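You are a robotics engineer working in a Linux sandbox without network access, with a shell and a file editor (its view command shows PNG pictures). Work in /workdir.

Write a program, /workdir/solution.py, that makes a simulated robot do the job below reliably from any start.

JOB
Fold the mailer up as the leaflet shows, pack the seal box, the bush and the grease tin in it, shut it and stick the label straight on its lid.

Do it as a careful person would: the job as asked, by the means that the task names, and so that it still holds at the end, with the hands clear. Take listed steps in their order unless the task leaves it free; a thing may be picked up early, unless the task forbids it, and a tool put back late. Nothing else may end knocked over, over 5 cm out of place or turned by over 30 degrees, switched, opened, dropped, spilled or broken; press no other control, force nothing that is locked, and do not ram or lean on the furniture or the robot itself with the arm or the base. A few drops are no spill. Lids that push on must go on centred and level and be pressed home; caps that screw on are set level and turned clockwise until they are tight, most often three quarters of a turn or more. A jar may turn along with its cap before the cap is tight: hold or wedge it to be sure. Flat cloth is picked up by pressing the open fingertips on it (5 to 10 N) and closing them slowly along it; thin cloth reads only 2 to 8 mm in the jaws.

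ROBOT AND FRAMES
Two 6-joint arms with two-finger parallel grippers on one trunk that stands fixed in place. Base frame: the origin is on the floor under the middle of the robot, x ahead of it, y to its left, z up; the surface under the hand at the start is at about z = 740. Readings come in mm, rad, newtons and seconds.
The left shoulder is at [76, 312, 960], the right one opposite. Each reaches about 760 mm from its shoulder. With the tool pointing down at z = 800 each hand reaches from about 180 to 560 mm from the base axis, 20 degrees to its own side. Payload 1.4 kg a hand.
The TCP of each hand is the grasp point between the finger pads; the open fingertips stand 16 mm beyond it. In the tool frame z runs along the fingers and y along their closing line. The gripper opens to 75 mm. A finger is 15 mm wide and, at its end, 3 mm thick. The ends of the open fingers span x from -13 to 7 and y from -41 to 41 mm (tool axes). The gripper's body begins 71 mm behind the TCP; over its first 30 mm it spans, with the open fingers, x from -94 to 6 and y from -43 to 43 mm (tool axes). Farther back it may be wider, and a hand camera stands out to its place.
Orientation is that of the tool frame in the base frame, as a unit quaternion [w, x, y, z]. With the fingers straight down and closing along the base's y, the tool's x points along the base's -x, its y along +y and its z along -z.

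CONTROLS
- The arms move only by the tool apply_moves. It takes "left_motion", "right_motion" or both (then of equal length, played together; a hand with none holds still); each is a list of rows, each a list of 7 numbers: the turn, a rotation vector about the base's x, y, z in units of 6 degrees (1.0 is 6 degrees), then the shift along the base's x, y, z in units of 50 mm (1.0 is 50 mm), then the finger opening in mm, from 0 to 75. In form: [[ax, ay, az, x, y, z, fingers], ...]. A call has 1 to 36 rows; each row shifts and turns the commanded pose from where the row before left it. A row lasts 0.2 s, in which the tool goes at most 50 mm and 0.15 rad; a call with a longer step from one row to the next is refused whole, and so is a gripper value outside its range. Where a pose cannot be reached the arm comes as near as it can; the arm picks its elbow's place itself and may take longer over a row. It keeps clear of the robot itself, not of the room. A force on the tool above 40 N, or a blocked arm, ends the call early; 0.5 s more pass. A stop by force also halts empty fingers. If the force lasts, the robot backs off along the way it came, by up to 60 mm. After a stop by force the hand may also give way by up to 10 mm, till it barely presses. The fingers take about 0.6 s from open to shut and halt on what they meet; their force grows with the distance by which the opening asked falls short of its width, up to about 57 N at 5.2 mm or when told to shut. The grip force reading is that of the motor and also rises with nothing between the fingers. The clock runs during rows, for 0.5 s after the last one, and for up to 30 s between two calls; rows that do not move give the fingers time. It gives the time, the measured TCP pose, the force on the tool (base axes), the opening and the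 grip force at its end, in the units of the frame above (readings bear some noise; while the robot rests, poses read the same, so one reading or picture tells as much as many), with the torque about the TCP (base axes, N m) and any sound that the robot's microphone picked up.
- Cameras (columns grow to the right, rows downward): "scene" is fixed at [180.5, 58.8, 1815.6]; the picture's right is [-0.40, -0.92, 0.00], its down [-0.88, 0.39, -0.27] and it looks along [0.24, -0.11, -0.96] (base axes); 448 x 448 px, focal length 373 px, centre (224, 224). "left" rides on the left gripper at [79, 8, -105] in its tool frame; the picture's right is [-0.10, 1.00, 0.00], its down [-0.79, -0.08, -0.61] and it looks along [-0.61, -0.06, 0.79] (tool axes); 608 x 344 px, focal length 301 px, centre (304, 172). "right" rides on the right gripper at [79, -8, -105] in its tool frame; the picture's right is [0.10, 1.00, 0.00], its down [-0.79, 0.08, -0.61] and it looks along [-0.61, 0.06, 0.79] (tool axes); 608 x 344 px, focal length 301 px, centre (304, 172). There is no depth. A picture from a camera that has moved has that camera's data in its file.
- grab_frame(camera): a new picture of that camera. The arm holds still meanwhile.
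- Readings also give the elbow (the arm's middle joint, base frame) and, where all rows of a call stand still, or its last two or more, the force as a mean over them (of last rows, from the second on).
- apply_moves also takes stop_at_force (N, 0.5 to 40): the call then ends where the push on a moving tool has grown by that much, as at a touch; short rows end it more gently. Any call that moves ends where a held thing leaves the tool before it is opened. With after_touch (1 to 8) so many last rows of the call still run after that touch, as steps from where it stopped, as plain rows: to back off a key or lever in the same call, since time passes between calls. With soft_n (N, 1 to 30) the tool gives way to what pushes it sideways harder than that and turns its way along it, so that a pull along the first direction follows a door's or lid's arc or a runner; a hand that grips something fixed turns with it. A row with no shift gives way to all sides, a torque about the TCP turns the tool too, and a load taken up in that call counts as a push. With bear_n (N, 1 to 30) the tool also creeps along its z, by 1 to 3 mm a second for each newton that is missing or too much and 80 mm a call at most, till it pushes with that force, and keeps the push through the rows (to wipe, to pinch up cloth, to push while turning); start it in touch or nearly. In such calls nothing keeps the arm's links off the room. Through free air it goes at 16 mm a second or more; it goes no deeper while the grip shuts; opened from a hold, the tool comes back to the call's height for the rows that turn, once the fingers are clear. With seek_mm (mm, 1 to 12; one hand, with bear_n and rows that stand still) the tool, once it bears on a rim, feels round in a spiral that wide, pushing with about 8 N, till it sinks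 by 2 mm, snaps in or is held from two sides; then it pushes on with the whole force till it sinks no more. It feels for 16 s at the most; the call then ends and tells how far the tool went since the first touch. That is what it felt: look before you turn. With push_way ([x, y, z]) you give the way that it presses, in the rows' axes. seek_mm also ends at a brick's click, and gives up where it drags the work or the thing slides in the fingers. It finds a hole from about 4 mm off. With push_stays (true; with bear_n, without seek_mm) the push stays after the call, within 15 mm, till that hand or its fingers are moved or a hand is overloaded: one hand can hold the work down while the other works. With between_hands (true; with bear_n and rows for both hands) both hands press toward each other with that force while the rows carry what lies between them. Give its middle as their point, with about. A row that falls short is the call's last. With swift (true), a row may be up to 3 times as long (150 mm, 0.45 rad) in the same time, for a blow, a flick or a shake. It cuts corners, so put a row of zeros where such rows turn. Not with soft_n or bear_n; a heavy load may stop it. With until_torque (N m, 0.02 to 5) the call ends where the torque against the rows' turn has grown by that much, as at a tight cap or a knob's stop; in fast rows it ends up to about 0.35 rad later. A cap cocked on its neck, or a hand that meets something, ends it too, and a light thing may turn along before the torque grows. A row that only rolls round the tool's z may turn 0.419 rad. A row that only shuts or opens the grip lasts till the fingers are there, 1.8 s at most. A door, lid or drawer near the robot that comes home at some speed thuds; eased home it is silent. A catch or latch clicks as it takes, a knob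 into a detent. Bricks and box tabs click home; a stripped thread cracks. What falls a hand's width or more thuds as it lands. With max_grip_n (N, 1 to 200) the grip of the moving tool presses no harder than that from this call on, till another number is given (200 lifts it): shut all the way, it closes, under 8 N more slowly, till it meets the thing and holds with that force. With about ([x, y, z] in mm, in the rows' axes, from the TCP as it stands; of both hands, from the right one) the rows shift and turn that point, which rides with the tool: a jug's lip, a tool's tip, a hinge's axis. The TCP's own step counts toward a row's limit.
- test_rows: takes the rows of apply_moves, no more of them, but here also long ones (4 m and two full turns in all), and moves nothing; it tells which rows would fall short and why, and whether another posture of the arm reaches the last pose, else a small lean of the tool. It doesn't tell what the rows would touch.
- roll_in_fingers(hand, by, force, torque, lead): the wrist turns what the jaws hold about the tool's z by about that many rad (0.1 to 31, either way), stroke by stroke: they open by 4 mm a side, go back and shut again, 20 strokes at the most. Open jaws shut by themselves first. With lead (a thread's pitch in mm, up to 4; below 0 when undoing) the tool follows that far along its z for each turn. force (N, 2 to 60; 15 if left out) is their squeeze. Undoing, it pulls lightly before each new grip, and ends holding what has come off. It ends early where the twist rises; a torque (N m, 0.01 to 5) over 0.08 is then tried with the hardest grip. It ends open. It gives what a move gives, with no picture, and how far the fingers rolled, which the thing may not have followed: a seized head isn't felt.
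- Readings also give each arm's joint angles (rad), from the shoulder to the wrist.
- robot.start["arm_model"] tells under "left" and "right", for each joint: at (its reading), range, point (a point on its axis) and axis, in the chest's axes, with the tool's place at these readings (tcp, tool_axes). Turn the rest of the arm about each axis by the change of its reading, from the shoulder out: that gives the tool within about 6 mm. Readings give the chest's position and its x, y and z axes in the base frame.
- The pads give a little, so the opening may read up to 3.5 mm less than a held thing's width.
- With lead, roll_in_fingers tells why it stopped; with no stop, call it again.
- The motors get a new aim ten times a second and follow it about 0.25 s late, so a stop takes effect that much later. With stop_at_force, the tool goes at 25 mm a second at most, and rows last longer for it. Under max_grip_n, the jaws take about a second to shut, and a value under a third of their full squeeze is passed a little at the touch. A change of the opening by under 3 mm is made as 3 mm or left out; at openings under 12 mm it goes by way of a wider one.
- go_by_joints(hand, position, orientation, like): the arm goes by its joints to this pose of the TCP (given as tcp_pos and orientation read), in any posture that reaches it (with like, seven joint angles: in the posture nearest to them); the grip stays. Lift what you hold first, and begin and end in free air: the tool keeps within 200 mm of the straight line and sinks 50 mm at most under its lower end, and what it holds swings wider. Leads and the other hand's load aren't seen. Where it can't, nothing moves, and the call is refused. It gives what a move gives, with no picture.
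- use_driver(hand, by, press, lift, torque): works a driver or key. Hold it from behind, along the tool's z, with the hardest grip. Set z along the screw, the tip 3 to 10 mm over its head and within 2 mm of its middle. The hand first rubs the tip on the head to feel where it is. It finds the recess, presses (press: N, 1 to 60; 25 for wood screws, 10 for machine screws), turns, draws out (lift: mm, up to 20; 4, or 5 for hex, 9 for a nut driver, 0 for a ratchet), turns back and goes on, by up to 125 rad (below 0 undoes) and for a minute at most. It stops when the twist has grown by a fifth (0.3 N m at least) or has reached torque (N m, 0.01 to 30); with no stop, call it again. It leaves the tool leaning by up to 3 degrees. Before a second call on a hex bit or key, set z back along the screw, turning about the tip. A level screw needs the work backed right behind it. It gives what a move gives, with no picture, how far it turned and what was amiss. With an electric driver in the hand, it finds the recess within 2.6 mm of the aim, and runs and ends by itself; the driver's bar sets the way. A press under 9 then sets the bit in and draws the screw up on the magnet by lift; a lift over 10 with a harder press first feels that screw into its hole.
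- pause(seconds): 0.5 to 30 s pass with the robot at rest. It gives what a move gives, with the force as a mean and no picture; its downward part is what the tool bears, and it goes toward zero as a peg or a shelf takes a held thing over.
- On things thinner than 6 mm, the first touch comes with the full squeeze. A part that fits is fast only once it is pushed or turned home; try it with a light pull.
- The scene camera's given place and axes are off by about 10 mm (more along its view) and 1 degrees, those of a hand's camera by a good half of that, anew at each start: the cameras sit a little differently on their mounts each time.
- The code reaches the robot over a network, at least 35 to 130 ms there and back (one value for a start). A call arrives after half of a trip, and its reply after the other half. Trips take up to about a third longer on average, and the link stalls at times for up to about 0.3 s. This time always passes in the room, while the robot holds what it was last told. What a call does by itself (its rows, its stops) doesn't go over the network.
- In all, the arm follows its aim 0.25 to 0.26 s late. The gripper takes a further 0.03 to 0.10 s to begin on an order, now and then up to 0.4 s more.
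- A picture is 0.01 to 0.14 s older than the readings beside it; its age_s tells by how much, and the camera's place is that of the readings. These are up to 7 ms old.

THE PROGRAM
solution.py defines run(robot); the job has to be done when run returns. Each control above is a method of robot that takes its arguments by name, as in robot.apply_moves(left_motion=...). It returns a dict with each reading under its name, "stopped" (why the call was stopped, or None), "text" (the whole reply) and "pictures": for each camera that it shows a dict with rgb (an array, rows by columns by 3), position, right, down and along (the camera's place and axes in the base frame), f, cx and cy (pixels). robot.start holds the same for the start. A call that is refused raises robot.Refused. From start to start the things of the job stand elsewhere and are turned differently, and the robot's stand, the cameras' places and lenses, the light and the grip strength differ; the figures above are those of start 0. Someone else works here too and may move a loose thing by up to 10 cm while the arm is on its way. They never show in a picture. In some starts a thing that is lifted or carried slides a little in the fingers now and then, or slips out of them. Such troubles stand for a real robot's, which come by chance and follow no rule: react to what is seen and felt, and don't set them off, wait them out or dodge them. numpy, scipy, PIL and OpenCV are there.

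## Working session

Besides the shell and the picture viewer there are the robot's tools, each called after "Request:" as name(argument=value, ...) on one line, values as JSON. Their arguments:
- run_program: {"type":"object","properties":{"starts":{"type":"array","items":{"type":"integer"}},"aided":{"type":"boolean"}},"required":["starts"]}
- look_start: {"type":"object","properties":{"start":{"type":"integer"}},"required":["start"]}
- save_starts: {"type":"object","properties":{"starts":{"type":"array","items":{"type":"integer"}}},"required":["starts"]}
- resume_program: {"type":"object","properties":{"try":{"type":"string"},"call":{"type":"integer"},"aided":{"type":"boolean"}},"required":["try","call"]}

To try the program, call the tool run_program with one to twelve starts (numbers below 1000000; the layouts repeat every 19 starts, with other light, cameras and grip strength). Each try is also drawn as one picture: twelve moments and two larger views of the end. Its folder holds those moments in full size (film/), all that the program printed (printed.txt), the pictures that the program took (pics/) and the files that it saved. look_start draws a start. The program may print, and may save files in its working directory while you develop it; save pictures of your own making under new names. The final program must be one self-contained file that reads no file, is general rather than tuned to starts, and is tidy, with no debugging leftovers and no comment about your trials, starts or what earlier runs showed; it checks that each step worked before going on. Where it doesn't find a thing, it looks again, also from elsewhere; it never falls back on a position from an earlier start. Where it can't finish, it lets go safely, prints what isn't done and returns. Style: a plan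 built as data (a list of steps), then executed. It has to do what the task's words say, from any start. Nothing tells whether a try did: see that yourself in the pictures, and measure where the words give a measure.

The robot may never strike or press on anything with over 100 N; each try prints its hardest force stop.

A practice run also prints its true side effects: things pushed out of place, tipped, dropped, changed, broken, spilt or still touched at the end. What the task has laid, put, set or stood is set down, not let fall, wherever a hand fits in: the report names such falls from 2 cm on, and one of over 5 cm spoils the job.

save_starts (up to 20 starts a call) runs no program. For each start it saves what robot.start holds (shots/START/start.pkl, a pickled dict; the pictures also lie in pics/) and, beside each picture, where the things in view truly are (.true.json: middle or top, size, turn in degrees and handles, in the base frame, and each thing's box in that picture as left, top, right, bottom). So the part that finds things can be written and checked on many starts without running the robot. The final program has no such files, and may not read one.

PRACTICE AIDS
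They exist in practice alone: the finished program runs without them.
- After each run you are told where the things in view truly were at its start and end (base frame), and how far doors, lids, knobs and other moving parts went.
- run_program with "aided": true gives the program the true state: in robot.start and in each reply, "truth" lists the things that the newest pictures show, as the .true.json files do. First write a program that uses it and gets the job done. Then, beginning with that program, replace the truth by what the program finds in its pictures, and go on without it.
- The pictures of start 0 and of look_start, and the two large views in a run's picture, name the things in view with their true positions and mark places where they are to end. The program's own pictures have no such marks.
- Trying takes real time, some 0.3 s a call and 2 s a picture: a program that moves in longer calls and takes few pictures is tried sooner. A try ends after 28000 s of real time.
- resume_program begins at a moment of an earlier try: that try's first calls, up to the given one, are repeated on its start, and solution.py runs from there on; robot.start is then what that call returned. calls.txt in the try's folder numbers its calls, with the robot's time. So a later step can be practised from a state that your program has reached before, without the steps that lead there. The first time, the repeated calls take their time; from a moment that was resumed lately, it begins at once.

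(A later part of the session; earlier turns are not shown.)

Request:
run_program(starts=[0,1,6,8,10,12,16,17], aided=true)

```text
start 0: the program ran to its end; ended at 1638 s after 793 calls; force stops 2, the hardest at 40 N; side effects: none; picture: runs/074_start0/film.png
truly, at the start (base frame, mm): mailer middle [348.0, -16.0, 741.0], turned -110.0 degrees; seal box middle [540.0, 325.0, 748.0], turned 172.0 degrees; mailer inside top [352.0, -17.0, 743.0], turned -110.0 degrees; bush middle [264.0, 166.0, 749.0], turned 145.0 degrees; grease tin middle [518.0, 163.0, 749.0], turned 98.0 degrees; label middle [491.0, -373.0, 815.0], turned -111.0 degrees; mailer right outer wall middle [307.0, -129.0, 741.0], turned to -0.0 degrees (shut 90.0, open 0.0); mailer right wall top middle [296.0, -160.0, 741.0], turned to 0.0 degrees (shut 90.0, open 0.0); mailer right front ear middle [233.0, -93.0, 741.0], turned to -0.0 degrees (shut 90.0, open 0.0); mailer right back ear middle [388.0, -148.0, 741.0], turned to 0.0 degrees (shut 90.0, open 0.0); mailer front wall middle [270.0, 12.0, 741.0], turned to 0.0 degrees (shut 90.0, open 0.0); mailer back wall middle [427.0, -44.0, 741.0], turned to -0.0 degrees (shut 90.0, open 0.0); mailer right inner wall middle [285.0, -190.0, 741.0], turned to 0.0 degrees (shut 90.0, open 0.0); mailer right lid wing middle [470.0, -167.0, 741.0], turned to 0.0 degrees (shut 90.0, open 0.0); mailer lid middle [504.0, -71.0, 741.0], turned to -0.0 degrees (shut 90.0, open 0.0); mailer left outer wall middle [389.0, 98.0, 741.0], turned to -0.0 degrees (shut 90.0, open 0.0)
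truly, at the end (base frame, mm): label middle [491.0, -373.0, 815.0], turned -111.0 degrees; mailer tuck flap middle [338.0, -226.0, 789.0], turned to 97.3 degrees (shut 90.0, open 0.0); mailer front wall middle [336.0, -228.0, 771.0], turned to 89.3 degrees (shut 90.0, open 0.0); mailer lid middle [370.0, -185.0, 808.0], turned to 81.0 degrees (shut 90.0, open 0.0); mailer right wall top middle [438.0, -240.0, 801.0], turned to 81.6 degrees (shut 90.0, open 0.0); mailer right inner wall middle [435.0, -237.0, 773.0], turned to 97.6 degrees (shut 90.0, open 0.0); mailer right outer wall middle [441.0, -242.0, 771.0], turned to 89.6 degrees (shut 90.0, open 0.0); mailer left wall top middle [300.0, -131.0, 801.0], turned to 84.4 degrees (shut 90.0, open 0.0); mailer left lid wing middle [305.0, -138.0, 786.0], turned to 88.7 degrees (shut 90.0, open 0.0); label feeder middle [526.0, -387.0, 777.0], turned -111.0 degrees; mailer left inner wall middle [303.0, -134.0, 772.0], turned to 95.0 degrees (shut 90.0, open 0.0); mailer left outer wall middle [298.0, -129.0, 771.0], turned to 89.6 degrees (shut 90.0, open 0.0); mailer back wall middle [402.0, -144.0, 771.0], turned to 91.1 degrees (shut 90.0, open 0.0)
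truly, parts that move: mailer right outer wall turns from 90 (shut) to 0 (open) degrees: -0 at the start, -0 to 90.9 on the way, 89.6 at the end; mailer right wall top turns from 90 (shut) to 0 (open) degrees: 0 at the start, -0.2 to 87.9 on the way, 81.6 at the end; mailer right front ear turns from 90 (shut) to 0 (open) degrees: -0 at the start, -0 to 166.1 on the way, 89.5 at the end; mailer right back ear turns from 90 (shut) to 0 (open) degrees: 0 at the start, -5.6 to 172 on the way, 89.6 at the end; mailer front wall turns from 90 (shut) to 0 (open) degrees: 0 at the start, 0 to 121.3 on the way, 89.3 at the end; mailer back wall turns from 90 (shut) to 0 (open) degrees: -0 at the start, -0 to 138.4 on the way, 91.1 at the end; mailer right inner wall turns from 90 (shut) to 0 (open) degrees: 0 at the start, 0 to 110.3 on the way, 97.6 at the end; mailer right lid wing turns from 90 (shut) to 0 (open) degrees: 0 at the start, -1.2 to 157.4 on the way, 91.9 at the end

start 1: the program ran to its end; ended at 1378 s after 653 calls; force stops 1, the hardest at 48 N; side effects: none; picture: runs/074_start1/film.png
truly, at the start (base frame, mm): mailer middle [331.0, 72.0, 741.0], turned -81.0 degrees; seal box middle [490.0, 367.0, 748.0], turned 46.0 degrees; mailer inside top [334.0, 72.0, 743.0], turned -81.0 degrees; bush middle [405.0, 312.0, 749.0], turned 41.0 degrees; grease tin middle [403.0, 437.0, 749.0], turned 81.0 degrees; label middle [488.0, -248.0, 815.0], turned -69.0 degrees; mailer right front ear middle [267.0, -51.0, 741.0], turned to -0.0 degrees (shut 90.0, open 0.0); mailer front wall middle [248.0, 59.0, 741.0], turned to -0.0 degrees (shut 90.0, open 0.0); mailer right outer wall middle [349.0, -47.0, 741.0], turned to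 -0.0 degrees (shut 90.0, open 0.0); mailer right wall top middle [354.0, -80.0, 741.0], turned to 0.0 degrees (shut 90.0, open 0.0); mailer right inner wall middle [359.0, -112.0, 741.0], turned to 0.0 degrees (shut 90.0, open 0.0); mailer right back ear middle [429.0, -25.0, 741.0], turned to 0.0 degrees (shut 90.0, open 0.0); mailer back wall middle [413.0, 85.0, 741.0], turned to -0.0 degrees (shut 90.0, open 0.0); mailer left front ear middle [232.0, 169.0, 741.0], turned to -0.0 degrees (shut 90.0, open 0.0); mailer left outer wall middle [312.0, 191.0, 741.0], turned to -0.0 degrees (shut 90.0, open 0.0); mailer right lid wing middle [510.0, -3.0, 741.0], turned to 0.0 degrees (shut 90.0, open 0.0)
truly, at the end (base frame, mm): mailer middle [274.0, -32.0, 741.0], turned -87.0 degrees; seal box middle [259.0, -74.0, 751.0], turned 3.0 degrees; mailer inside top [278.0, -32.0, 743.0], turned -87.0 degrees; bush middle [238.0, 23.0, 752.0], turned 39.0 degrees; grease tin middle [269.0, -3.0, 752.0], turned 58.0 degrees; label middle [488.0, -248.0, 815.0], turned -69.0 degrees; mailer right lid wing middle [331.0, -130.0, 853.0], turned to -1.2 degrees (shut 90.0, open 0.0); mailer right wall top middle [279.0, -120.0, 801.0], turned to 83.2 degrees (shut 90.0, open 0.0); mailer right outer wall middle [279.0, -123.0, 771.0], turned to 89.6 degrees (shut 90.0, open 0.0); mailer right front ear middle [249.0, -121.0, 770.0], turned to 89.5 degrees (shut 90.0, open 0.0); mailer right inner wall middle [279.0, -116.0, 772.0], turned to 96.0 degrees (shut 90.0, open 0.0); mailer right back ear middle [309.0, -118.0, 769.0], turned to 89.5 degrees (shut 90.0, open 0.0); mailer left lid wing middle [314.0, 71.0, 853.0], turned to 12.8 degrees (shut 90.0, open 0.0);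 label feeder middle [523.0, -235.0, 777.0], turned -69.0 degrees; mailer tuck flap middle [322.0, -29.0, 931.0], turned to -1.4 degrees (shut 90.0, open 0.0); mailer left wall top middle [269.0, 55.0, 801.0], turned to 82.9 degrees (shut 90.0, open 0.0)
truly, parts that move: mailer right front ear turns from 90 (shut) to 0 (open) degrees: -0 at the start, -3.5 to 167.3 on the way, 89.5 at the end; mailer front wall turns from 90 (shut) to 0 (open) degrees: -0 at the start, -0 to 126 on the way, 89.5 at the end; mailer right outer wall turns from 90 (shut) to 0 (open) degrees: -0 at the start, -0 to 90.6 on the way, 89.6 at the end; mailer right wall top turns from 90 (shut) to 0 (open) degrees: 0 at the start, -0.2 to 98 on the way, 83.2 at the end; mailer right inner wall turns from 90 (shut) to 0 (open) degrees: 0 at the start, 0 to 110.5 on the way, 96 at the end; mailer right back ear turns from 90 (shut) to 0 (open) degrees: 0 at the start, -6 to 167.6 on the way, 89.5 at the end; mailer back wall turns from 90 (shut) to 0 (open) degrees: -0 at the start, -0 to 138.7 on the way, 91.2 at the end; mailer left front ear turns from 90 (shut) to 0 (open) degrees: -0 at the start, -0 to 166 on the way, 89.5 at the end

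start 6: the program ran to its end; ended at 1247 s after 592 calls; force stops 2, the hardest at 43 N; side effects: none; picture: runs/074_start6/film.png
truly, at the start (base frame, mm): mailer middle [253.0, -95.0, 741.0], turned -60.0 degrees; seal box middle [448.0, 298.0, 748.0], turned 79.0 degrees; mailer inside top [257.0, -93.0, 743.0], turned -60.0 degrees; bush middle [199.0, 301.0, 749.0], turned -67.0 degrees; grease tin middle [327.0, 217.0, 749.0], turned -26.0 degrees; label middle [356.0, -367.0, 815.0], turned -59.0 degrees; mailer back wall middle [326.0, -53.0, 741.0], turned to -0.0 degrees (shut 90.0, open 0.0); mailer right back ear middle [380.0, -151.0, 741.0], turned to 0.0 degrees (shut 90.0, open 0.0); mailer right outer wall middle [313.0, -199.0, 741.0], turned to -0.0 degrees (shut 90.0, open 0.0); mailer right wall top middle [329.0, -228.0, 741.0], turned to 0.0 degrees (shut 90.0, open 0.0); mailer front wall middle [181.0, -136.0, 741.0], turned to 0.0 degrees (shut 90.0, open 0.0); mailer right front ear middle [237.0, -232.0, 741.0], turned to -0.0 degrees (shut 90.0, open 0.0); mailer right inner wall middle [345.0, -256.0, 741.0], turned to 0.0 degrees (shut 90.0, open 0.0); mailer right lid wing middle [447.0, -100.0, 741.0], turned to 0.0 degrees (shut 90.0, open 0.0); mailer lid middle [397.0, -13.0, 741.0], turned to -0.0 degrees (shut 90.0, open 0.0); mailer left back ear middle [270.0, 43.0, 741.0], turned to 0.0 degrees (shut 90.0, open 0.0)
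truly, at the end (base frame, mm): mailer middle [427.0, 115.0, 741.0], turned -83.0 degrees; mailer inside top [431.0, 115.0, 743.0], turned -83.0 degrees; grease tin middle [305.0, 485.0, 749.0], turned -42.0 degrees; label middle [356.0, -367.0, 815.0], turned -59.0 degrees; label feeder middle [388.0, -348.0, 777.0], turned -59.0 degrees; mailer left inner wall middle [404.0, 299.0, 742.0], turned to 0.1 degrees (shut 90.0, open 0.0); mailer left lid wing middle [484.0, 224.0, 852.0], turned to -0.0 degrees (shut 90.0, open 0.0); mailer left front ear middle [376.0, 195.0, 776.0], turned to 94.3 degrees (shut 90.0, open 0.0); mailer left outer wall middle [412.0, 235.0, 742.0], turned to 0.3 degrees (shut 90.0, open 0.0); mailer left back ear middle [450.0, 208.0, 773.0], turned to 84.8 degrees (shut 90.0, open 0.0); mailer tuck flap middle [508.0, 125.0, 929.0], turned to -0.0 degrees (shut 90.0, open 0.0); mailer front wall middle [364.0, 107.0, 769.0], turned to 71.5 degrees (shut 90.0, open 0.0); mailer lid middle [496.0, 124.0, 852.0], turned to -0.8 degrees (shut 90.0, open 0.0); mailer back wall middle [484.0, 122.0, 771.0], turned to 82.2 degrees (shut 90.0, open 0.0); mailer right front ear middle [398.0, 22.0, 776.0], turned to 87.9 degrees (shut 90.0, open 0.0); mailer right lid wing middle [506.0, 23.0, 853.0], turned to 7.2 degrees (shut 90.0, open 0.0)
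truly, parts that move: mailer back wall turns from 90 (shut) to 0 (open) degrees: -0 at the start, -0 to 140.2 on the way, 82.2 at the end; mailer right back ear turns from 90 (shut) to 0 (open) degrees: 0 at the start, -8.5 to 172 on the way, 93.8 at the end; mailer right outer wall turns from 90 (shut) to 0 (open) degrees: -0 at the start, -0 to 90.8 on the way, 13.2 at the end; mailer right wall top turns from 90 (shut) to 0 (open) degrees: 0 at the start, 0 to 76.6 on the way, 37.1 at the end; mailer front wall turns from 90 (shut) to 0 (open) degrees: 0 at the start, 0 to 121.1 on the way, 71.5 at the end; mailer right front ear turns from 90 (shut) to 0 (open) degrees: -0 at the start, -0 to 163.7 on the way, 87.9 at the end; mailer right inner wall turns from 90 (shut) to 0 (open) degrees: 0 at the start, 0 to 114 on the way, 62.3 at the end; mailer right lid wing turns from 90 (shut) to 0 (open) degrees: 0 at the start, -0.1 to 25.5 on the way, 7.2 at the end

start 8: the program ran to its end; ended at 455 s after 211 calls; force stops 1, the hardest at 40 N; side effects: none; picture: runs/074_start8/film.png
truly, at the start (base frame, mm): mailer middle [282.0, 119.0, 741.0], turned -96.0 degrees; seal box middle [435.0, 537.0, 748.0], turned -89.0 degrees; mailer inside top [286.0, 119.0, 743.0], turned -96.0 degrees; bush middle [368.0, 341.0, 749.0], turned 152.0 degrees; grease tin middle [270.0, 404.0, 749.0], turned -149.0 degrees; label middle [490.0, -146.0, 815.0], turned -89.0 degrees; mailer left inner wall middle [300.0, 304.0, 741.0], turned to 0.0 degrees (shut 90.0, open 0.0); mailer left wall top middle [297.0, 272.0, 741.0], turned to 0.0 degrees (shut 90.0, open 0.0); mailer left front ear middle [211.0, 238.0, 741.0], turned to -0.0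 degrees (shut 90.0, open 0.0); mailer right outer wall middle [270.0, -1.0, 741.0], turned to -0.0 degrees (shut 90.0, open 0.0); mailer left outer wall middle [293.0, 239.0, 741.0], turned to -0.0 degrees (shut 90.0, open 0.0); mailer right wall top middle [267.0, -33.0, 741.0], turned to 0.0 degrees (shut 90.0, open 0.0); mailer right inner wall middle [264.0, -65.0, 741.0], turned to 0.0 degrees (shut 90.0, open 0.0); mailer right back ear middle [353.0, 1.0, 741.0], turned to 0.0 degrees (shut 90.0, open 0.0); mailer right front ear middle [189.0, 17.0, 741.0], turned to -0.0 degrees (shut 90.0, open 0.0); mailer left back ear middle [374.0, 222.0, 741.0], turned to 0.0 degrees (shut 90.0, open 0.0)
truly, at the end (base frame, mm): mailer middle [321.0, 117.0, 741.0], turned -89.0 degrees; seal box middle [435.0, 537.0, 748.0], turned -89.0 degrees; mailer inside top [325.0, 117.0, 743.0], turned -89.0 degrees; bush middle [563.0, 486.0, 749.0], turned 162.0 degrees; grease tin middle [270.0, 404.0, 749.0], turned -149.0 degrees; label middle [490.0, -146.0, 815.0], turned -89.0 degrees; mailer left lid wing middle [385.0, 219.0, 853.0], turned to 10.0 degrees (shut 90.0, open 0.0); mailer left inner wall middle [319.0, 303.0, 742.0], turned to -0.0 degrees (shut 90.0, open 0.0); mailer left wall top middle [320.0, 271.0, 742.0], turned to 0.2 degrees (shut 90.0, open 0.0); mailer left back ear middle [378.0, 229.0, 769.0], turned to -1.0 degrees (shut 90.0, open 0.0); mailer left outer wall middle [320.0, 238.0, 742.0], turned to 0.0 degrees (shut 90.0, open 0.0); mailer left front ear middle [238.0, 228.0, 742.0], turned to 0.4 degrees (shut 90.0, open 0.0); mailer tuck flap middle [399.0, 118.0, 930.0], turned to -0.8 degrees (shut 90.0, open 0.0); mailer lid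 middle [390.0, 118.0, 852.0], turned to 1.4 degrees (shut 90.0, open 0.0); mailer back wall middle [380.0, 118.0, 771.0], turned to 82.0 degrees (shut 90.0, open 0.0); mailer front wall middle [238.0, 116.0, 742.0], turned to 0.2 degrees (shut 90.0, open 0.0)
truly, parts that move: mailer left inner wall turns from 90 (shut) to 0 (open) degrees: 0 at the start, 0 to 0 on the way, -0 at the end; mailer left wall top turns from 90 (shut) to 0 (open) degrees: 0 at the start, 0 to 0.2 on the way, 0.2 at the end; mailer left front ear turns from 90 (shut) to 0 (open) degrees: -0 at the start, -0 to 0.4 on the way, 0.4 at the end; mailer right outer wall turns from 90 (shut) to 0 (open) degrees: -0 at the start, -0.1 to 1.5 on the way, 0 at the end; mailer left outer wall turns from 90 (shut) to 0 (open) degrees: -0 at the start, -0 to 1.1 on the way, 0 at the end; mailer right wall top turns from 90 (shut) to 0 (open) degrees: 0 at the start, -0.1 to 0.1 on the way, -0.1 at the end; mailer right inner wall turns from 90 (shut) to 0 (open) degrees: 0 at the start, 0 to 0.1 on the way, 0.1 at the end; mailer right back ear turns from 90 (shut) to 0 (open) degrees: 0 at the start, -8.5 to 7.3 on the way, -1 at the end

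start 10: the program ran to its end; ended at 1205 s after 560 calls; force stops 0; side effects: none; picture: runs/074_start10/film.png
truly, at the start (base frame, mm): mailer middle [411.0, 151.0, 741.0], turned -111.0 degrees; seal box middle [616.0, 418.0, 748.0], turned -124.0 degrees; mailer inside top [414.0, 150.0, 743.0], turned -111.0 degrees; bush middle [393.0, 392.0, 749.0], turned -103.0 degrees; grease tin middle [584.0, 314.0, 749.0], turned -34.0 degrees; label middle [434.0, -323.0, 815.0], turned -68.0 degrees; mailer right inner wall middle [345.0, -22.0, 741.0], turned to 0.0 degrees (shut 90.0, open 0.0); mailer right front ear middle [294.0, 76.0, 741.0], turned to -0.0 degrees (shut 90.0, open 0.0); mailer right wall top middle [356.0, 8.0, 741.0], turned to 0.0 degrees (shut 90.0, open 0.0); mailer right outer wall middle [368.0, 39.0, 741.0], turned to -0.0 degrees (shut 90.0, open 0.0); mailer left front ear middle [373.0, 284.0, 741.0], turned to -0.0 degrees (shut 90.0, open 0.0); mailer right back ear middle [448.0, 18.0, 741.0], turned to 0.0 degrees (shut 90.0, open 0.0); mailer left wall top middle [465.0, 295.0, 741.0], turned to 0.0 degrees (shut 90.0, open 0.0); mailer left outer wall middle [453.0, 264.0, 741.0], turned to -0.0 degrees (shut 90.0, open 0.0); mailer left inner wall middle [476.0, 325.0, 741.0], turned to 0.0 degrees (shut 90.0, open 0.0); mailer front wall middle [333.0, 181.0, 741.0], turned to 0.0 degrees (shut 90.0, open 0.0)
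truly, at the end (base frame, mm): mailer middle [426.0, -96.0, 741.0], turned -108.0 degrees; seal box middle [610.0, 417.0, 748.0], turned -125.0 degrees; mailer inside top [430.0, -97.0, 743.0], turned -108.0 degrees; grease tin middle [584.0, 314.0, 749.0], turned -34.0 degrees; label middle [434.0, -323.0, 815.0], turned -68.0 degrees; mailer right lid wing middle [443.0, -207.0, 853.0], turned to 7.0 degrees (shut 90.0, open 0.0); label feeder middle [469.0, -309.0, 777.0], turned -68.0 degrees; mailer right wall top middle [399.0, -179.0, 801.0], turned to 82.1 degrees (shut 90.0, open 0.0); mailer right outer wall middle [398.0, -182.0, 771.0], turned to 89.6 degrees (shut 90.0, open 0.0); mailer right front ear middle [370.0, -170.0, 770.0], turned to 89.5 degrees (shut 90.0, open 0.0); mailer right inner wall middle [400.0, -176.0, 772.0], turned to 97.1 degrees (shut 90.0, open 0.0); mailer right back ear middle [428.0, -188.0, 769.0], turned to 89.5 degrees (shut 90.0, open 0.0); mailer tuck flap middle [477.0, -112.0, 931.0], turned to -0.1 degrees (shut 90.0, open 0.0); mailer lid middle [477.0, -112.0, 853.0], turned to -0.2 degrees (shut 90.0, open 0.0); mailer front wall middle [374.0, -79.0, 771.0], turned to 89.6 degrees (shut 90.0, open 0.0); mailer back wall middle [477.0, -112.0, 771.0], turned to 90.3 degrees (shut 90.0, open 0.0)
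truly, parts that move: mailer right inner wall turns from 90 (shut) to 0 (open) degrees: 0 at the start, 0 to 110.4 on the way, 97.1 at the end; mailer right front ear turns from 90 (shut) to 0 (open) degrees: -0 at the start, -0 to 162.3 on the way, 89.5 at the end; mailer right wall top turns from 90 (shut) to 0 (open) degrees: 0 at the start, -0.2 to 94.1 on the way, 82.1 at the end; mailer right outer wall turns from 90 (shut) to 0 (open) degrees: -0 at the start, -0 to 90.6 on the way, 89.6 at the end; mailer left front ear turns from 90 (shut) to 0 (open) degrees: -0 at the start, -0 to 167.2 on the way, 89.5 at the end; mailer right back ear turns from 90 (shut) to 0 (open) degrees: 0 at the start, -5 to 171.3 on the way, 89.5 at the end; mailer left wall top turns from 90 (shut) to 0 (open) degrees: 0 at the start, -0.1 to 97.8 on the way, 81.1 at the end; mailer left outer wall turns from 90 (shut) to 0 (open) degrees: -0 at the start, -0 to 90.8 on the way, 89.6 at the end

start 12: the program ran to its end; ended at 1395 s after 727 calls; force stops 0; side effects: none; picture: runs/074_start12/film.png
truly, at the start (base frame, mm): mailer middle [314.0, 5.0, 741.0], turned -100.0 degrees; seal box middle [361.0, 394.0, 748.0], turned -27.0 degrees; mailer inside top [318.0, 4.0, 743.0], turned -100.0 degrees; bush middle [467.0, 337.0, 749.0], turned 114.0 degrees; grease tin middle [440.0, 246.0, 749.0], turned -110.0 degrees; label middle [512.0, -239.0, 815.0], turned -125.0 degrees; mailer left inner wall middle [346.0, 187.0, 741.0], turned to 0.0 degrees (shut 90.0, open 0.0); mailer left wall top middle [340.0, 156.0, 741.0], turned to 0.0 degrees (shut 90.0, open 0.0); mailer right outer wall middle [293.0, -114.0, 741.0], turned to -0.0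 degrees (shut 90.0, open 0.0); mailer right front ear middle [214.0, -91.0, 741.0], turned to -0.0 degrees (shut 90.0, open 0.0); mailer front wall middle [232.0, 19.0, 741.0], turned to 0.0 degrees (shut 90.0, open 0.0); mailer left outer wall middle [335.0, 123.0, 741.0], turned to -0.0 degrees (shut 90.0, open 0.0); mailer right wall top middle [287.0, -146.0, 741.0], turned to 0.0 degrees (shut 90.0, open 0.0); mailer right back ear middle [376.0, -119.0, 741.0], turned to 0.0 degrees (shut 90.0, open 0.0); mailer left back ear middle [414.0, 100.0, 741.0], turned to 0.0 degrees (shut 90.0, open 0.0); mailer right inner wall middle [282.0, -178.0, 741.0], turned to 0.0 degrees (shut 90.0, open 0.0)
truly, at the end (base frame, mm): mailer middle [381.0, -21.0, 741.0], turned -91.0 degrees; seal box middle [397.0, -62.0, 751.0], turned -2.0 degrees; mailer inside top [385.0, -21.0, 743.0], turned -91.0 degrees; bush middle [395.0, 517.0, 749.0], turned 123.0 degrees; grease tin middle [492.0, 456.0, 749.0], turned -100.0 degrees; label middle [512.0, -239.0, 815.0], turned -125.0 degrees; mailer right lid wing middle [433.0, -124.0, 853.0], turned to -1.0 degrees (shut 90.0, open 0.0); mailer right wall top middle [379.0, -109.0, 801.0], turned to 78.5 degrees (shut 90.0, open 0.0); label feeder middle [543.0, -261.0, 777.0], turned -125.0 degrees; mailer right front ear middle [348.0, -108.0, 770.0], turned to 89.5 degrees (shut 90.0, open 0.0); mailer right outer wall middle [379.0, -112.0, 771.0], turned to 89.6 degrees (shut 90.0, open 0.0); mailer right inner wall middle [379.0, -105.0, 773.0], turned to 100.6 degrees (shut 90.0, open 0.0); mailer right back ear middle [409.0, -110.0, 770.0], turned to 89.6 degrees (shut 90.0, open 0.0); mailer left lid wing middle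 [439.0, 78.0, 853.0], turned to -2.0 degrees (shut 90.0, open 0.0); mailer left wall top middle [383.0, 66.0, 801.0], turned to 81.7 degrees (shut 90.0, open 0.0); mailer left outer wall middle [383.0, 70.0, 771.0], turned to 89.6 degrees (shut 90.0, open 0.0)
truly, parts that move: mailer left inner wall turns from 90 (shut) to 0 (open) degrees: 0 at the start, 0 to 109.7 on the way, 97.5 at the end; mailer left wall top turns from 90 (shut) to 0 (open) degrees: 0 at the start, -0.1 to 97.9 on the way, 81.7 at the end; mailer right outer wall turns from 90 (shut) to 0 (open) degrees: -0 at the start, -0 to 91 on the way, 89.6 at the end; mailer right front ear turns from 90 (shut) to 0 (open) degrees: -0 at the start, -0 to 163 on the way, 89.5 at the end; mailer front wall turns from 90 (shut) to 0 (open) degrees: 0 at the start, 0 to 119.2 on the way, 89.5 at the end; mailer left outer wall turns from 90 (shut) to 0 (open) degrees: -0 at the start, -0 to 90.6 on the way, 89.6 at the end; mailer right wall top turns from 90 (shut) to 0 (open) degrees: 0 at the start, -0.1 to 83.6 on the way, 78.5 at the end; mailer right back ear turns from 90 (shut) to 0 (open) degrees: 0 at the start, -7.1 to 172 on the way, 89.6 at the end

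start 16: the program ran to its end; ended at 1644 s after 771 calls; force stops 4, the hardest at 41 N; side effects: none; picture: runs/074_start16/film.png
truly, at the start (base frame, mm): mailer middle [354.0, -152.0, 741.0], turned -96.0 degrees; seal box middle [394.0, 276.0, 748.0], turned -49.0 degrees; mailer inside top [358.0, -152.0, 743.0], turned -96.0 degrees; bush middle [493.0, 115.0, 749.0], turned 159.0 degrees; grease tin middle [631.0, 136.0, 749.0], turned 51.0 degrees; label middle [343.0, -451.0, 815.0], turned -109.0 degrees; mailer right outer wall middle [341.0, -272.0, 741.0], turned to -0.0 degrees (shut 90.0, open 0.0); mailer right front ear middle [260.0, -254.0, 741.0], turned to -0.0 degrees (shut 90.0, open 0.0); mailer right wall top middle [338.0, -304.0, 741.0], turned to 0.0 degrees (shut 90.0, open 0.0); mailer front wall middle [271.0, -143.0, 741.0], turned to 0.0 degrees (shut 90.0, open 0.0); mailer right inner wall middle [334.0, -337.0, 741.0], turned to 0.0 degrees (shut 90.0, open 0.0); mailer right back ear middle [424.0, -271.0, 741.0], turned to 0.0 degrees (shut 90.0, open 0.0); mailer back wall middle [437.0, -161.0, 741.0], turned to -0.0 degrees (shut 90.0, open 0.0); mailer right lid wing middle [508.0, -270.0, 741.0], turned to 0.0 degrees (shut 90.0, open 0.0); mailer left front ear middle [284.0, -33.0, 741.0], turned to -0.0 degrees (shut 90.0, open 0.0); mailer left outer wall middle [366.0, -32.0, 741.0], turned to -0.0 degrees (shut 90.0, open 0.0)
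truly, at the end (base frame, mm): label middle [425.0, -61.0, 800.0], turned -72.0 degrees; label feeder middle [379.0, -464.0, 777.0], turned -109.0 degrees; mailer right wall top middle [439.0, -125.0, 801.0], turned to 83.0 degrees (shut 90.0, open 0.0); mailer right outer wall middle [440.0, -128.0, 771.0], turned to 89.6 degrees (shut 90.0, open 0.0); mailer right inner wall middle [439.0, -121.0, 772.0], turned to 96.3 degrees (shut 90.0, open 0.0); mailer right lid wing middle [438.0, -117.0, 777.0], turned to 89.3 degrees (shut 90.0, open 0.0); mailer left wall top middle [396.0, 45.0, 801.0], turned to 83.2 degrees (shut 90.0, open 0.0); mailer front wall middle [365.0, -53.0, 771.0], turned to 89.4 degrees (shut 90.0, open 0.0); mailer tuck flap middle [368.0, -52.0, 770.0], turned to 88.1 degrees (shut 90.0, open 0.0); mailer left outer wall middle [396.0, 49.0, 771.0], turned to 89.6 degrees (shut 90.0, open 0.0); mailer lid middle [418.0, -40.0, 798.0], turned to 91.5 degrees (shut 90.0, open 0.0); mailer back wall middle [470.0, -27.0, 771.0], turned to 91.0 degrees (shut 90.0, open 0.0)
truly, parts that move: mailer right outer wall turns from 90 (shut) to 0 (open) degrees: -0 at the start, -0 to 90.9 on the way, 89.6 at the end; mailer right front ear turns from 90 (shut) to 0 (open) degrees: -0 at the start, -0 to 164.8 on the way, 89.5 at the end; mailer right wall top turns from 90 (shut) to 0 (open) degrees: 0 at the start, -0.1 to 95.6 on the way, 83 at the end; mailer front wall turns from 90 (shut) to 0 (open) degrees: 0 at the start, 0 to 125.6 on the way, 89.4 at the end; mailer right inner wall turns from 90 (shut) to 0 (open) degrees: 0 at the start, 0 to 110.3 on the way, 96.3 at the end; mailer right back ear turns from 90 (shut) to 0 (open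) degrees: 0 at the start, -7.7 to 172 on the way, 89.5 at the end; mailer back wall turns from 90 (shut) to 0 (open) degrees: -0 at the start, -0 to 139.9 on the way, 91 at the end; mailer right lid wing turns from 90 (shut) to 0 (open) degrees: 0 at the start, -2.2 to 152.6 on the way, 89.3 at the end

start 17: the program ran to its end; ended at 1748 s after 825 calls; force stops 1, the hardest at 40 N; side effects: none; picture: runs/074_start17/film.png
truly, at the start (base frame, mm): mailer middle [281.0, -40.0, 741.0], turned -58.0 degrees; seal box middle [272.0, 205.0, 748.0], turned -20.0 degrees; mailer inside top [285.0, -38.0, 743.0], turned -58.0 degrees; bush middle [360.0, 298.0, 749.0], turned 92.0 degrees; grease tin middle [419.0, 224.0, 749.0], turned 143.0 degrees; label middle [431.0, -315.0, 815.0], turned -60.0 degrees; mailer left lid wing middle [368.0, 134.0, 741.0], turned to 0.0 degrees (shut 90.0, open 0.0); mailer front wall middle [211.0, -84.0, 741.0], turned to 0.0 degrees (shut 90.0, open 0.0); mailer right outer wall middle [346.0, -142.0, 741.0], turned to -0.0 degrees (shut 90.0, open 0.0); mailer left back ear middle [291.0, 98.0, 741.0], turned to 0.0 degrees (shut 90.0, open 0.0); mailer back wall middle [352.0, 5.0, 741.0], turned to -0.0 degrees (shut 90.0, open 0.0); mailer right front ear middle [271.0, -178.0, 741.0], turned to -0.0 degrees (shut 90.0, open 0.0); mailer right wall top middle [363.0, -169.0, 741.0], turned to 0.0 degrees (shut 90.0, open 0.0); mailer left outer wall middle [217.0, 62.0, 741.0], turned to -0.0 degrees (shut 90.0, open 0.0); mailer right back ear middle [410.0, -90.0, 741.0], turned to 0.0 degrees (shut 90.0, open 0.0); mailer lid middle [421.0, 49.0, 741.0], turned to -0.0 degrees (shut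 90.0, open 0.0)
truly, at the end (base frame, mm): label middle [425.0, 7.0, 800.0], turned -78.0 degrees; label feeder middle [464.0, -296.0, 777.0], turned -60.0 degrees; mailer left wall top middle [401.0, 119.0, 801.0], turned to 83.9 degrees (shut 90.0, open 0.0); mailer left inner wall middle [402.0, 116.0, 772.0], turned to 95.4 degrees (shut 90.0, open 0.0); mailer right wall top middle [438.0, -52.0, 801.0], turned to 74.9 degrees (shut 90.0, open 0.0); mailer right outer wall middle [439.0, -55.0, 771.0], turned to 89.7 degrees (shut 90.0, open 0.0); mailer right inner wall middle [437.0, -48.0, 773.0], turned to 104.2 degrees (shut 90.0, open 0.0); mailer right lid wing middle [437.0, -44.0, 777.0], turned to 90.6 degrees (shut 90.0, open 0.0); mailer lid middle [420.0, 34.0, 798.0], turned to 91.5 degrees (shut 90.0, open 0.0); mailer front wall middle [366.0, 22.0, 771.0], turned to 89.4 degrees (shut 90.0, open 0.0); mailer tuck flap middle [369.0, 23.0, 770.0], turned to 88.1 degrees (shut 90.0, open 0.0); mailer back wall middle [472.0, 45.0, 771.0], turned to 91.0 degrees (shut 90.0, open 0.0)
truly, parts that move: mailer left lid wing turns from 90 (shut) to 0 (open) degrees: 0 at the start, -1.9 to 158 on the way, 92.2 at the end; mailer front wall turns from 90 (shut) to 0 (open) degrees: 0 at the start, 0 to 123.9 on the way, 89.4 at the end; mailer right outer wall turns from 90 (shut) to 0 (open) degrees: -0 at the start, -0 to 91.1 on the way, 89.7 at the end; mailer left back ear turns from 90 (shut) to 0 (open) degrees: 0 at the start, -7.7 to 168.3 on the way, 89.5 at the end; mailer back wall turns from 90 (shut) to 0 (open) degrees: -0 at the start, -0 to 139.9 on the way, 91 at the end; mailer right front ear turns from 90 (shut) to 0 (open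) degrees: -0 at the start, -0 to 166.3 on the way, 89.5 at the end; mailer right wall top turns from 90 (shut) to 0 (open) degrees: 0 at the start, -0.1 to 80 on the way, 74.9 at the end; mailer left outer wall turns from 90 (shut) to 0 (open) degrees: -0 at the start, -0 to 90.6 on the way, 89.6 at the end
```

```bash
cd /workdir; V='^=.*ok|ready|^off| go \(|aim|share [01.]+ [^B]*$|aside|click' W=190 N=30 dev/lg.py 74 0 1 6 8
```

```text
#### 0 (55 lines)
100 at [344 -12 -111] err [-1 0 0] sh 0.99 bw=/10 rbe=0/-1 lbe=0/0
100 slide [353 -18 -112] [342 5 -96]
117 at [338 6 -98] err [-1 -1 0] sh 0.99
131 at [338 6 -98] err [0 0 0] sh 0.99 bw=/39 rlw=0/-1 llw=12/12
131 slide [349 1 -99] [402 65 -84]
148 at [386 55 -86] err [-1 -2 0] sh 0.99
167 at [386 55 -86] err [0 0 0] sh 0.96 bw=/82
185 at [384 55 -86] err [0 0 0] sh 0.97 fw=/10
214 at [386 53 -86] err [1 0 0] sh 0.97 fw=/71
246 at [386 53 -86] err [1 0 0] sh 0.96 bw=/62 rbe=99/99
267 at [387 52 -86] err [0 0 0] sh 0.96 fw=/61 rfe=96/96
288 at [387 53 -86] err [0 0 0] sh 0.95 bw=/62 lbe=97/98
309 at [387 53 -86] err [0 0 0] sh 0.95 fw=/59 lfe=94/95
309 slide [397 47 -87] [414 125 -84]
326 at [401 116 -83] err [0 -1 -1] sh 0.98 fw=59/59
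352 at [402 118 -83] err [0 0 0] sh 0.96 fw=/72 rlw=0/0 row=50/50 rwt=9/8 riw=1/3
388 at [401 124 -83] err [2 0 0] sh 0.92 fw=/89 bw=/87 rfe=90/90 rbe=90/90 rlw=-1/-1 row=90/90 rwt=81/82 riw=98/98
413 at [394 105 -82] err [1 1 0] sh 0.92 fw=/88 llw=-2/-1 low=48/47 lwt=7/0 liw=1/13
448 at [384 90 -82] err [0 1 0] sh 0.88 fw=/89 bw=/89 lfe=/90 lbe=/90 llw=-2/0 low=90/90 lwt=83/82 liw=96/98
479 at [384 90 -82] err [1 1 0] sh 0.89 lbe=90/90
!! 481 [stopped in row 19 (left hand): force on tool passed its limit at 40 N
raised in [play:983, move:958, travel:1685, packed:1796]
pack seal box: stopped in row 19 (left hand): force on tool passed its limit at 40 N
raised in [move:953, back_off:2221, recovering:2232, __exit__:162]
489 at [384 90 -82] err [1 1 0] sh 0.89
!! 500 [stopped in row 3 (left hand): held thing left tool
523 at [381 95 -84] err [1 1 0] sh 0.88
!! 535 [stopped in row 4 (left hand): held thing left tool
543 at [381 95 -83] err [1 1 -1] sh 0.89
=556 t=1129 pack bush FAILED
#### 1 (60 lines)
98 at [336 80 -87] err [0 0 0] sh 0.99 bw=/8 rbe=0/-1 lbe=0/0
112 at [336 80 -87] err [1 0 0] sh 0.98 bw=/40 rlw=0/0 llw=11/11
131 at [336 80 -87] err [1 0 0] sh 0.97 bw=/82
131 slide [343 79 -87] [414 155 -90]
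148 at [391 133 -91] err [0 0 0] sh 0.98
183 at [386 134 -91] err [0 1 1] sh 0.97 fw=/11
!! 188 [stopped in row 8 (left hand): force on tool passed its limit at 48 N
raised in [play:983, move:958, crease_front_wall:1326]
crease front wall: stopped in row 8 (left hand): force on tool passed its limit at 48 N
197 at [436 159 -78] err [1 0 0] sh 0.97 fw=/9
=197 t=444 crease front wall FAILED
220 at [437 158 -78] err [0 0 0] sh 0.99 fw=/12
=220 t=496 crease front wall FAILED
249 at [437 158 -78] err [2 0 0] sh 0.96 fw=/74
249 slide [445 157 -78] [414 155 -90]
266 at [418 156 -85] err [0 0 0] sh 0.97
266 slide [425 154 -86] [414 155 -90]
283 at [412 156 -88] err [0 0 0] sh 0.96
305 at [412 156 -88] err [-2 0 0] sh 0.97 bw=/61 rbe=98/98
326 at [412 156 -88] err [1 0 0] sh 0.96 fw=/62 rfe=96/98
326 slide [419 154 -88] [390 -40 -96]
343 at [396 8 -94] err [1 1 0] sh 0.97 fw=62/62 bw=68/67
364 at [397 8 -93] err [1 0 0] sh 0.97 bw=/61 lbe=98/99
364 slide [403 7 -94] [390 -40 -96]
381 at [388 -27 -95] err [1 0 0] sh 0.97
402 at [389 -27 -95] err [-1 0 0] sh 0.96 fw=/64 lfe=96/96
425 at [387 -20 -94] err [0 -1 1] sh 0.94 fw=/75 rlw=0/1 row=49/49 rwt=6/8 riw=1/1
466 at [390 -13 -91] err [1 0 0] sh 0.9 fw=/87 bw=/91 rfe=90/90 rbe=/90 rlw=-1/-1 row=90/90 rwt=81/82 riw=98/98
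491 at [372 -25 -93] err [1 0 0] sh 0.89 fw=/89 llw=-2/-1 low=48/49 lwt=4/8 liw=1/-3
524 at [351 -52 -96] err [0 0 0] sh 0.87 fw=/89 bw=/89 lfe=/90 lbe=/90 llw=-2/0 low=90/90 lwt=82/82 liw=97/98
#### 6 (40 lines)
105 at [244 -96 -64] err [-1 -1 1] sh 0.96 bw=/7 rbe=0/-1 lbe=0/-1
105 slide [239 -90 -62] [318 65 -84]
122 at [310 41 -76] err [-3 -2 0] sh 0.99 bw=7/6
!! 124 [left hand (row 15: arm would meet robots body; short by 11 mm and 0.035 rad)]
raised in [play:986, move:958, hold:1185, lift_back_wall:1237]
lift back wall: an arm fell short
!! 125 [stopped in row 6 (left hand): arm was blocked (hand on something outside)
raised in [play:986, move:958, back_off:2221, recovering:2232]
132 at [309 45 -77] err [-3 1 0] sh 0.99 bw=/7 rlw=/0 llw=/1
=132 t=285 lift back wall FAILED
132 slide [299 54 -75] [318 65 -84]
149 at [324 54 -82] err [-3 1 0] sh 0.99
163 at [322 53 -83] err [-2 2 0] sh 0.94 bw=/38 rlw=12/11 llw=0/0
184 at [320 52 -84] err [-2 2 0] sh 0.96 bw=/83
184 slide [311 62 -83] [414 95 -90]
201 at [403 86 -87] err [-3 1 0] sh 0.96
236 at [398 86 -87] err [-4 3 0] sh 0.97 fw=/12
264 at [398 86 -87] err [-2 3 0] sh 0.96 fw=/71
285 at [398 86 -87] err [-2 2 0] sh 0.96 bw=/62 rbe=99/99
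306 at [398 86 -87] err [-3 2 0] sh 0.96 fw=/59 rfe=94/95
327 at [399 86 -87] err [-3 2 0] sh 0.95 bw=/63 lbe=97/97
327 slide [388 98 -86] [438 80 -78]
344 at [430 73 -84] err [-3 2 0] sh 0.94
344 slide [420 85 -83] [438 80 -78]
361 at [437 72 -83] err [-2 2 0] sh 0.94
382 at [438 72 -83] err [-3 2 0] sh 0.94 fw=/60 lfe=96/96
382 slide [428 84 -82] [426 140 -84]
399 at [439 117 -85] err [-2 1 1] sh 0.94
424 at [431 119 -84] err [-4 3 1] sh 0.92 fw=/72 rlw=11/12 row=50/49 rwt=9/8 riw=1/4
472 at [430 126 -82] err [-2 1 0] sh 0.81 fw=/72 bw=/82 rfe=89/90 rbe=88/90 rlw=7/8 row=52/90 rwt=41/82 riw=68/98 BAD
#### 8 (31 lines)
!! 76 [stopped in row 1 (left hand): force on tool passed its limit at 40 N
91 at [276 117 -94] err [-2 0 -1] sh 0.99 bw=/6 rbe=0/-1 lbe=0/-1
=91 t=210 bend back wall up FAILED
91 slide [273 116 -95] [330 110 -90]
108 at [326 115 -89] err [-2 0 0] sh 0.99
126 at [322 116 -90] err [-1 0 0] sh 0.99 bw=/11 rbe=0/0 lbe=0/-1
140 at [322 117 -89] err [0 0 -1] sh 0.98 bw=/40 rlw=0/0 llw=10/11
160 at [322 117 -89] err [0 0 -1] sh 0.96 bw=/83
!! 164 [left hand (row 6: arm would meet robots body; short by 3 mm and 0.017 rad)]
raised in [play:986, move:958, pinch_up:1201, bend_up:1218]
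bend front wall up: an arm fell short
172 at [322 117 -89] err [0 0 -1] sh 0.96 fw=/1
=172 t=388 bend front wall up FAILED
!! 176 [left hand (row 7: arm would meet robots body; short by 6 mm and 0.017 rad)]
raised in [play:986, move:958, pinch_up:1201, bend_up:1218]
bend front wall up: an arm fell short
184 at [322 117 -89] err [-1 0 -1] sh 0.96 fw=/1
=184 t=407 bend front wall up FAILED
!! 188 [left hand (row 7: arm would meet robots body; short by 4 mm and 0.017 rad)]
raised in [play:986, move:958, pinch_up:1201, bend_up:1218]
bend front wall up: an arm fell short
196 at [322 117 -89] err [0 0 -1] sh 0.96 fw=/1
=196 t=425 bend front wall up FAILED
!! 200 [left hand (row 6: arm would meet robots body; short by 3 mm and 0.017 rad)]
raised in [play:986, move:958, pinch_up:1201, bend_up:1218]
bend front wall up: an arm fell short
!! 201 [left hand (row 5: arm would meet robots body; short by 4 mm and 0 rad)]
raised in [play:986, move:958, back_off:2221, recovering:2232]
208 at [321 117 -89] err [1 0 -1] sh 0.96 fw=/1
=208 t=443 bend front wall up FAILED
```

```bash
cd /workdir; V='^=.*ok|ready|^off| go \(|aim|share [01.]+ [^B]*$|aside|click' W=190 N=30 dev/lg.py 74 10 12 16 17
```

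```text
#### 10 (40 lines)
92 at [396 154 -108] err [0 1 -1] sh 1.0 bw=/5 rbe=0/0 lbe=0/-1
=92 t=216 bend back wall up FAILED
125 at [375 158 -107] err [-1 1 0] sh 0.99 bw=/9 rbe=0/-1 lbe=1/0
125 slide [363 161 -105] [402 80 -96]
142 at [406 94 -99] err [-2 2 0] sh 0.99
156 at [403 94 -100] err [0 0 -1] sh 0.99 bw=/39 rlw=10/10 llw=0/0
175 at [402 95 -100] err [1 0 -1] sh 0.96 bw=/82
208 at [401 96 -101] err [0 0 -1] sh 0.97 fw=/12
238 at [402 96 -102] err [1 0 0] sh 0.94 fw=/74
259 at [402 96 -102] err [2 0 0] sh 0.98 bw=/62 rbe=99/99
280 at [402 96 -102] err [0 0 0] sh 0.99 fw=/64 rfe=94/95
280 slide [393 99 -100] [426 35 -84]
297 at [420 48 -91] err [0 0 -1] sh 0.97 fw=64/64
324 at [420 48 -91] err [-1 -1 -1] sh 0.96 bw=/66 lbe=103/104
324 slide [412 51 -90] [414 35 -84]
341 at [420 38 -87] err [-1 -1 -1] sh 0.97
362 at [420 38 -87] err [-1 0 -1] sh 0.95 fw=/65 lfe=96/96
362 slide [412 42 -86] [402 200 -90]
379 at [419 160 -92] err [0 -1 0] sh 0.96 bw=69/68
406 at [416 162 -91] err [-2 0 0] sh 0.96 fw=/76 rlw=10/11 row=50/50 rwt=8/8 riw=1/3
438 at [418 167 -89] err [1 0 0] sh 0.92 fw=/90 bw=/88 rfe=90/90 rbe=90/90 rlw=7/8 row=90/90 rwt=82/82 riw=97/98
438 slide [408 170 -88] [426 20 -84]
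452 at [432 18 -84] err [0 2 -1] sh 0.95 fw=91/91 bw=88/88
477 at [420 9 -85] err [-1 0 -1] sh 0.89 fw=/89 llw=-1/-1 low=48/48 lwt=7/8 liw=1/4
!! 494 [stopped in row 5 (left hand): held thing left tool
509 at [440 22 -88] err [0 1 0] sh 0.88 fw=/89 bw=/91 lfe=90/90 lbe=90/90 llw=-1/-2 low=90/90 lwt=81/82 liw=98/98
!! 518 [stopped in row 1 (left hand): held thing left tool
526 at [440 22 -88] err [0 1 -1] sh 0.88
=533 t=1133 pack seal box FAILED
pack seal box: there is no room to take seal box
#### 12 (49 lines)
102 at [310 5 -100] err [-1 1 0] sh 0.99 bw=/5 rbe=0/-1 lbe=1/1
=102 t=231 bend back wall up FAILED
120 at [305 4 -98] err [-2 1 0] sh 0.98 bw=/10 rbe=0/0 lbe=0/-1
120 slide [291 7 -98] [306 5 -96]
137 at [314 3 -96] err [-1 0 0] sh 0.99
151 at [313 4 -96] err [0 0 0] sh 0.99 bw=/39 rlw=0/-1 llw=12/11
171 at [313 4 -96] err [1 0 0] sh 0.96 bw=/83
171 slide [303 5 -96] [426 170 -102]
188 at [401 118 -100] err [-1 -2 0] sh 0.97 bw=75/75
223 at [397 119 -100] err [-1 1 0] sh 0.94 fw=/11
223 slide [383 122 -100] [426 170 -102]
240 at [433 158 -102] err [-1 0 0] sh 0.93
263 at [433 158 -102] err [0 0 0] sh 0.93 fw=/12
=263 t=565 crease front wall FAILED
292 at [433 158 -102] err [-1 0 0] sh 0.92 fw=/71
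!! 294 [left forearm leant on something, up to 11 N]
!! 295 [left forearm leant on something, up to 11 N]
!! 296 [left forearm leant on something, up to 10 N]
!! 297 [left forearm leant on something, up to 10 N]
!! 298 [left forearm leant on something, up to 10 N]
!! 299 [left forearm leant on something, up to 10 N]
!! 300 [left forearm leant on something, up to 9 N]
!! 301 [left forearm leant on something, up to 9 N]
!! 302 [left forearm leant on something, up to 8 N]
!! 303 [left forearm leant on something, up to 7 N]
313 at [433 157 -102] err [-1 1 0] sh 0.94 bw=/62 rbe=99/99
334 at [433 157 -102] err [1 0 0] sh 0.94 fw=/60 rfe=94/95
334 slide [421 160 -102] [378 -25 -96]
351 at [403 7 -98] err [-2 2 0] sh 0.97 fw=58/59 bw=68/68
372 at [403 7 -98] err [0 0 0] sh 0.96 bw=/62 lbe=98/98
#### 16 (54 lines)
89 at [352 -152 -96] err [-1 0 0] sh 0.99 bw=/10 rbe=0/0 lbe=0/-1
89 slide [360 -152 -96] [342 -130 -96]
!! 92 [stopped in row 7 (right hand): force on tool passed its limit at 41 N
raised in [play:983, move:958, slide_by_pressing:2123, slide:2136]
lift back wall: stopped in row 7 (right hand): force on tool passed its limit at 41 N
101 at [352 -153 -97] err [0 1 0] sh 0.99 bw=/10 rlw=/0 llw=/0
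=101 t=223 lift back wall FAILED
101 slide [360 -153 -96] [342 -130 -96]
118 at [340 -135 -96] err [0 0 0] sh 0.99
132 at [340 -135 -96] err [1 0 0] sh 1.0 bw=/40 rlw=0/0 llw=10/11
132 slide [349 -135 -96] [402 -70 -102]
149 at [388 -85 -102] err [-1 1 0] sh 0.98
169 at [387 -85 -103] err [2 1 0] sh 0.94 bw=/83
187 at [385 -84 -103] err [2 0 0] sh 0.96 fw=/10
!! 192 [stopped in row 10 (right hand): force on tool passed its limit at 40 N
211 at [387 -84 -103] err [0 1 0] sh 0.96 fw=/11
=211 t=451 crease front wall FAILED
!! 216 [stopped in row 9 (right hand): force on tool passed its limit at 40 N
237 at [388 -84 -104] err [2 0 0] sh 0.94 fw=/74
258 at [388 -84 -104] err [3 1 0] sh 0.97 bw=/63 rbe=99/99
258 slide [400 -84 -103] [426 50 -84]
275 at [418 25 -89] err [1 -1 0] sh 0.93 fw=74/73 bw=68/68
296 at [418 24 -89] err [0 2 0] sh 0.96 fw=/63 rfe=95/95
317 at [418 25 -89] err [0 1 0] sh 0.94 bw=/62 lbe=96/96
338 at [419 25 -89] err [-1 1 0] sh 0.94 fw=/62 lfe=94/94
!! 356 [stopped in row 2 (left hand): force on tool passed its limit at 40 N
raised in [play:983, move:958, free_front_wall:1383, raise_side:1452]
raise right outer wall: stopped in row 2 (left hand): force on tool passed its limit at 40 N
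365 at [412 30 -89] err [-1 1 0] sh 0.94 fw=/75 rlw=1/2 row=49/49 rwt=8/8 riw=1/3 lfe=84/83
!! 382 [stopped in row 5 (right hand): held thing left tool
#### 17 (49 lines)
100 at [279 -37 -61] err [-2 -1 0] sh 0.96 bw=/9 rbe=0/-1 lbe=0/-1
100 slide [276 -44 -63] [318 -10 -96]
117 at [303 -14 -84] err [-2 -1 -1] sh 0.97
131 at [300 -13 -83] err [-1 0 0] sh 0.96 bw=/40 rlw=0/0 llw=11/10
131 slide [299 -20 -85] [306 -25 -90]
148 at [307 -19 -87] err [-2 0 -1] sh 0.97
168 at [307 -19 -87] err [-1 -1 -1] sh 0.95 bw=/83
168 slide [306 -26 -89] [426 140 -96]
185 at [401 121 -92] err [-2 -3 0] sh 0.95 bw=74/74
203 at [400 121 -92] err [-2 0 0] sh 0.95 fw=/10
!! 209 [stopped in row 2 (right hand): force on tool passed its limit at 40 N
225 at [400 115 -96] err [-2 0 0] sh 0.95 fw=/11
=225 t=487 crease front wall FAILED
254 at [402 115 -96] err [0 -1 0] sh 0.92 fw=/73
275 at [402 115 -96] err [-1 0 0] sh 0.9 bw=/62 rbe=99/99
296 at [402 115 -96] err [-2 -1 0] sh 0.92 fw=/62 rfe=96/97
296 slide [404 105 -98] [414 50 -84]
313 at [413 71 -85] err [-2 0 0] sh 0.92 fw=62/62
334 at [413 71 -85] err [-2 0 0] sh 0.93 bw=/64 lbe=97/97
334 slide [414 61 -87] [414 50 -84]
351 at [415 64 -83] err [-2 0 0] sh 0.93
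372 at [415 64 -83] err [-3 0 0] sh 0.94 fw=/60 lfe=98/98
372 slide [415 54 -85] [414 200 -90]
389 at [408 195 -90] err [0 -1 -1] sh 0.96
414 at [407 196 -90] err [-2 0 0] sh 0.95 fw=/74 rlw=0/0 row=50/50 rwt=11/8 riw=1/6
458 at [407 203 -90] err [-2 -1 0] sh 0.89 fw=/89 bw=/87 rfe=90/90 rbe=90/90 rlw=-1/0 row=90/90 rwt=78/82 riw=101/98
458 slide [412 192 -92] [426 35 -84]
472 at [422 47 -81] err [-3 0 0] sh 0.94 fw=89/89 bw=88/88
501 at [406 31 -84] err [-1 -1 -1] sh 0.9 fw=/88 llw=-2/-1 low=50/49 lwt=8/8 liw=1/4
533 at [392 17 -85] err [0 -1 -1] sh 0.87 fw=/89 bw=/89 lfe=/90 lbe=/90 llw=-2/-1 low=90/90 lwt=83/82 liw=96/98
```

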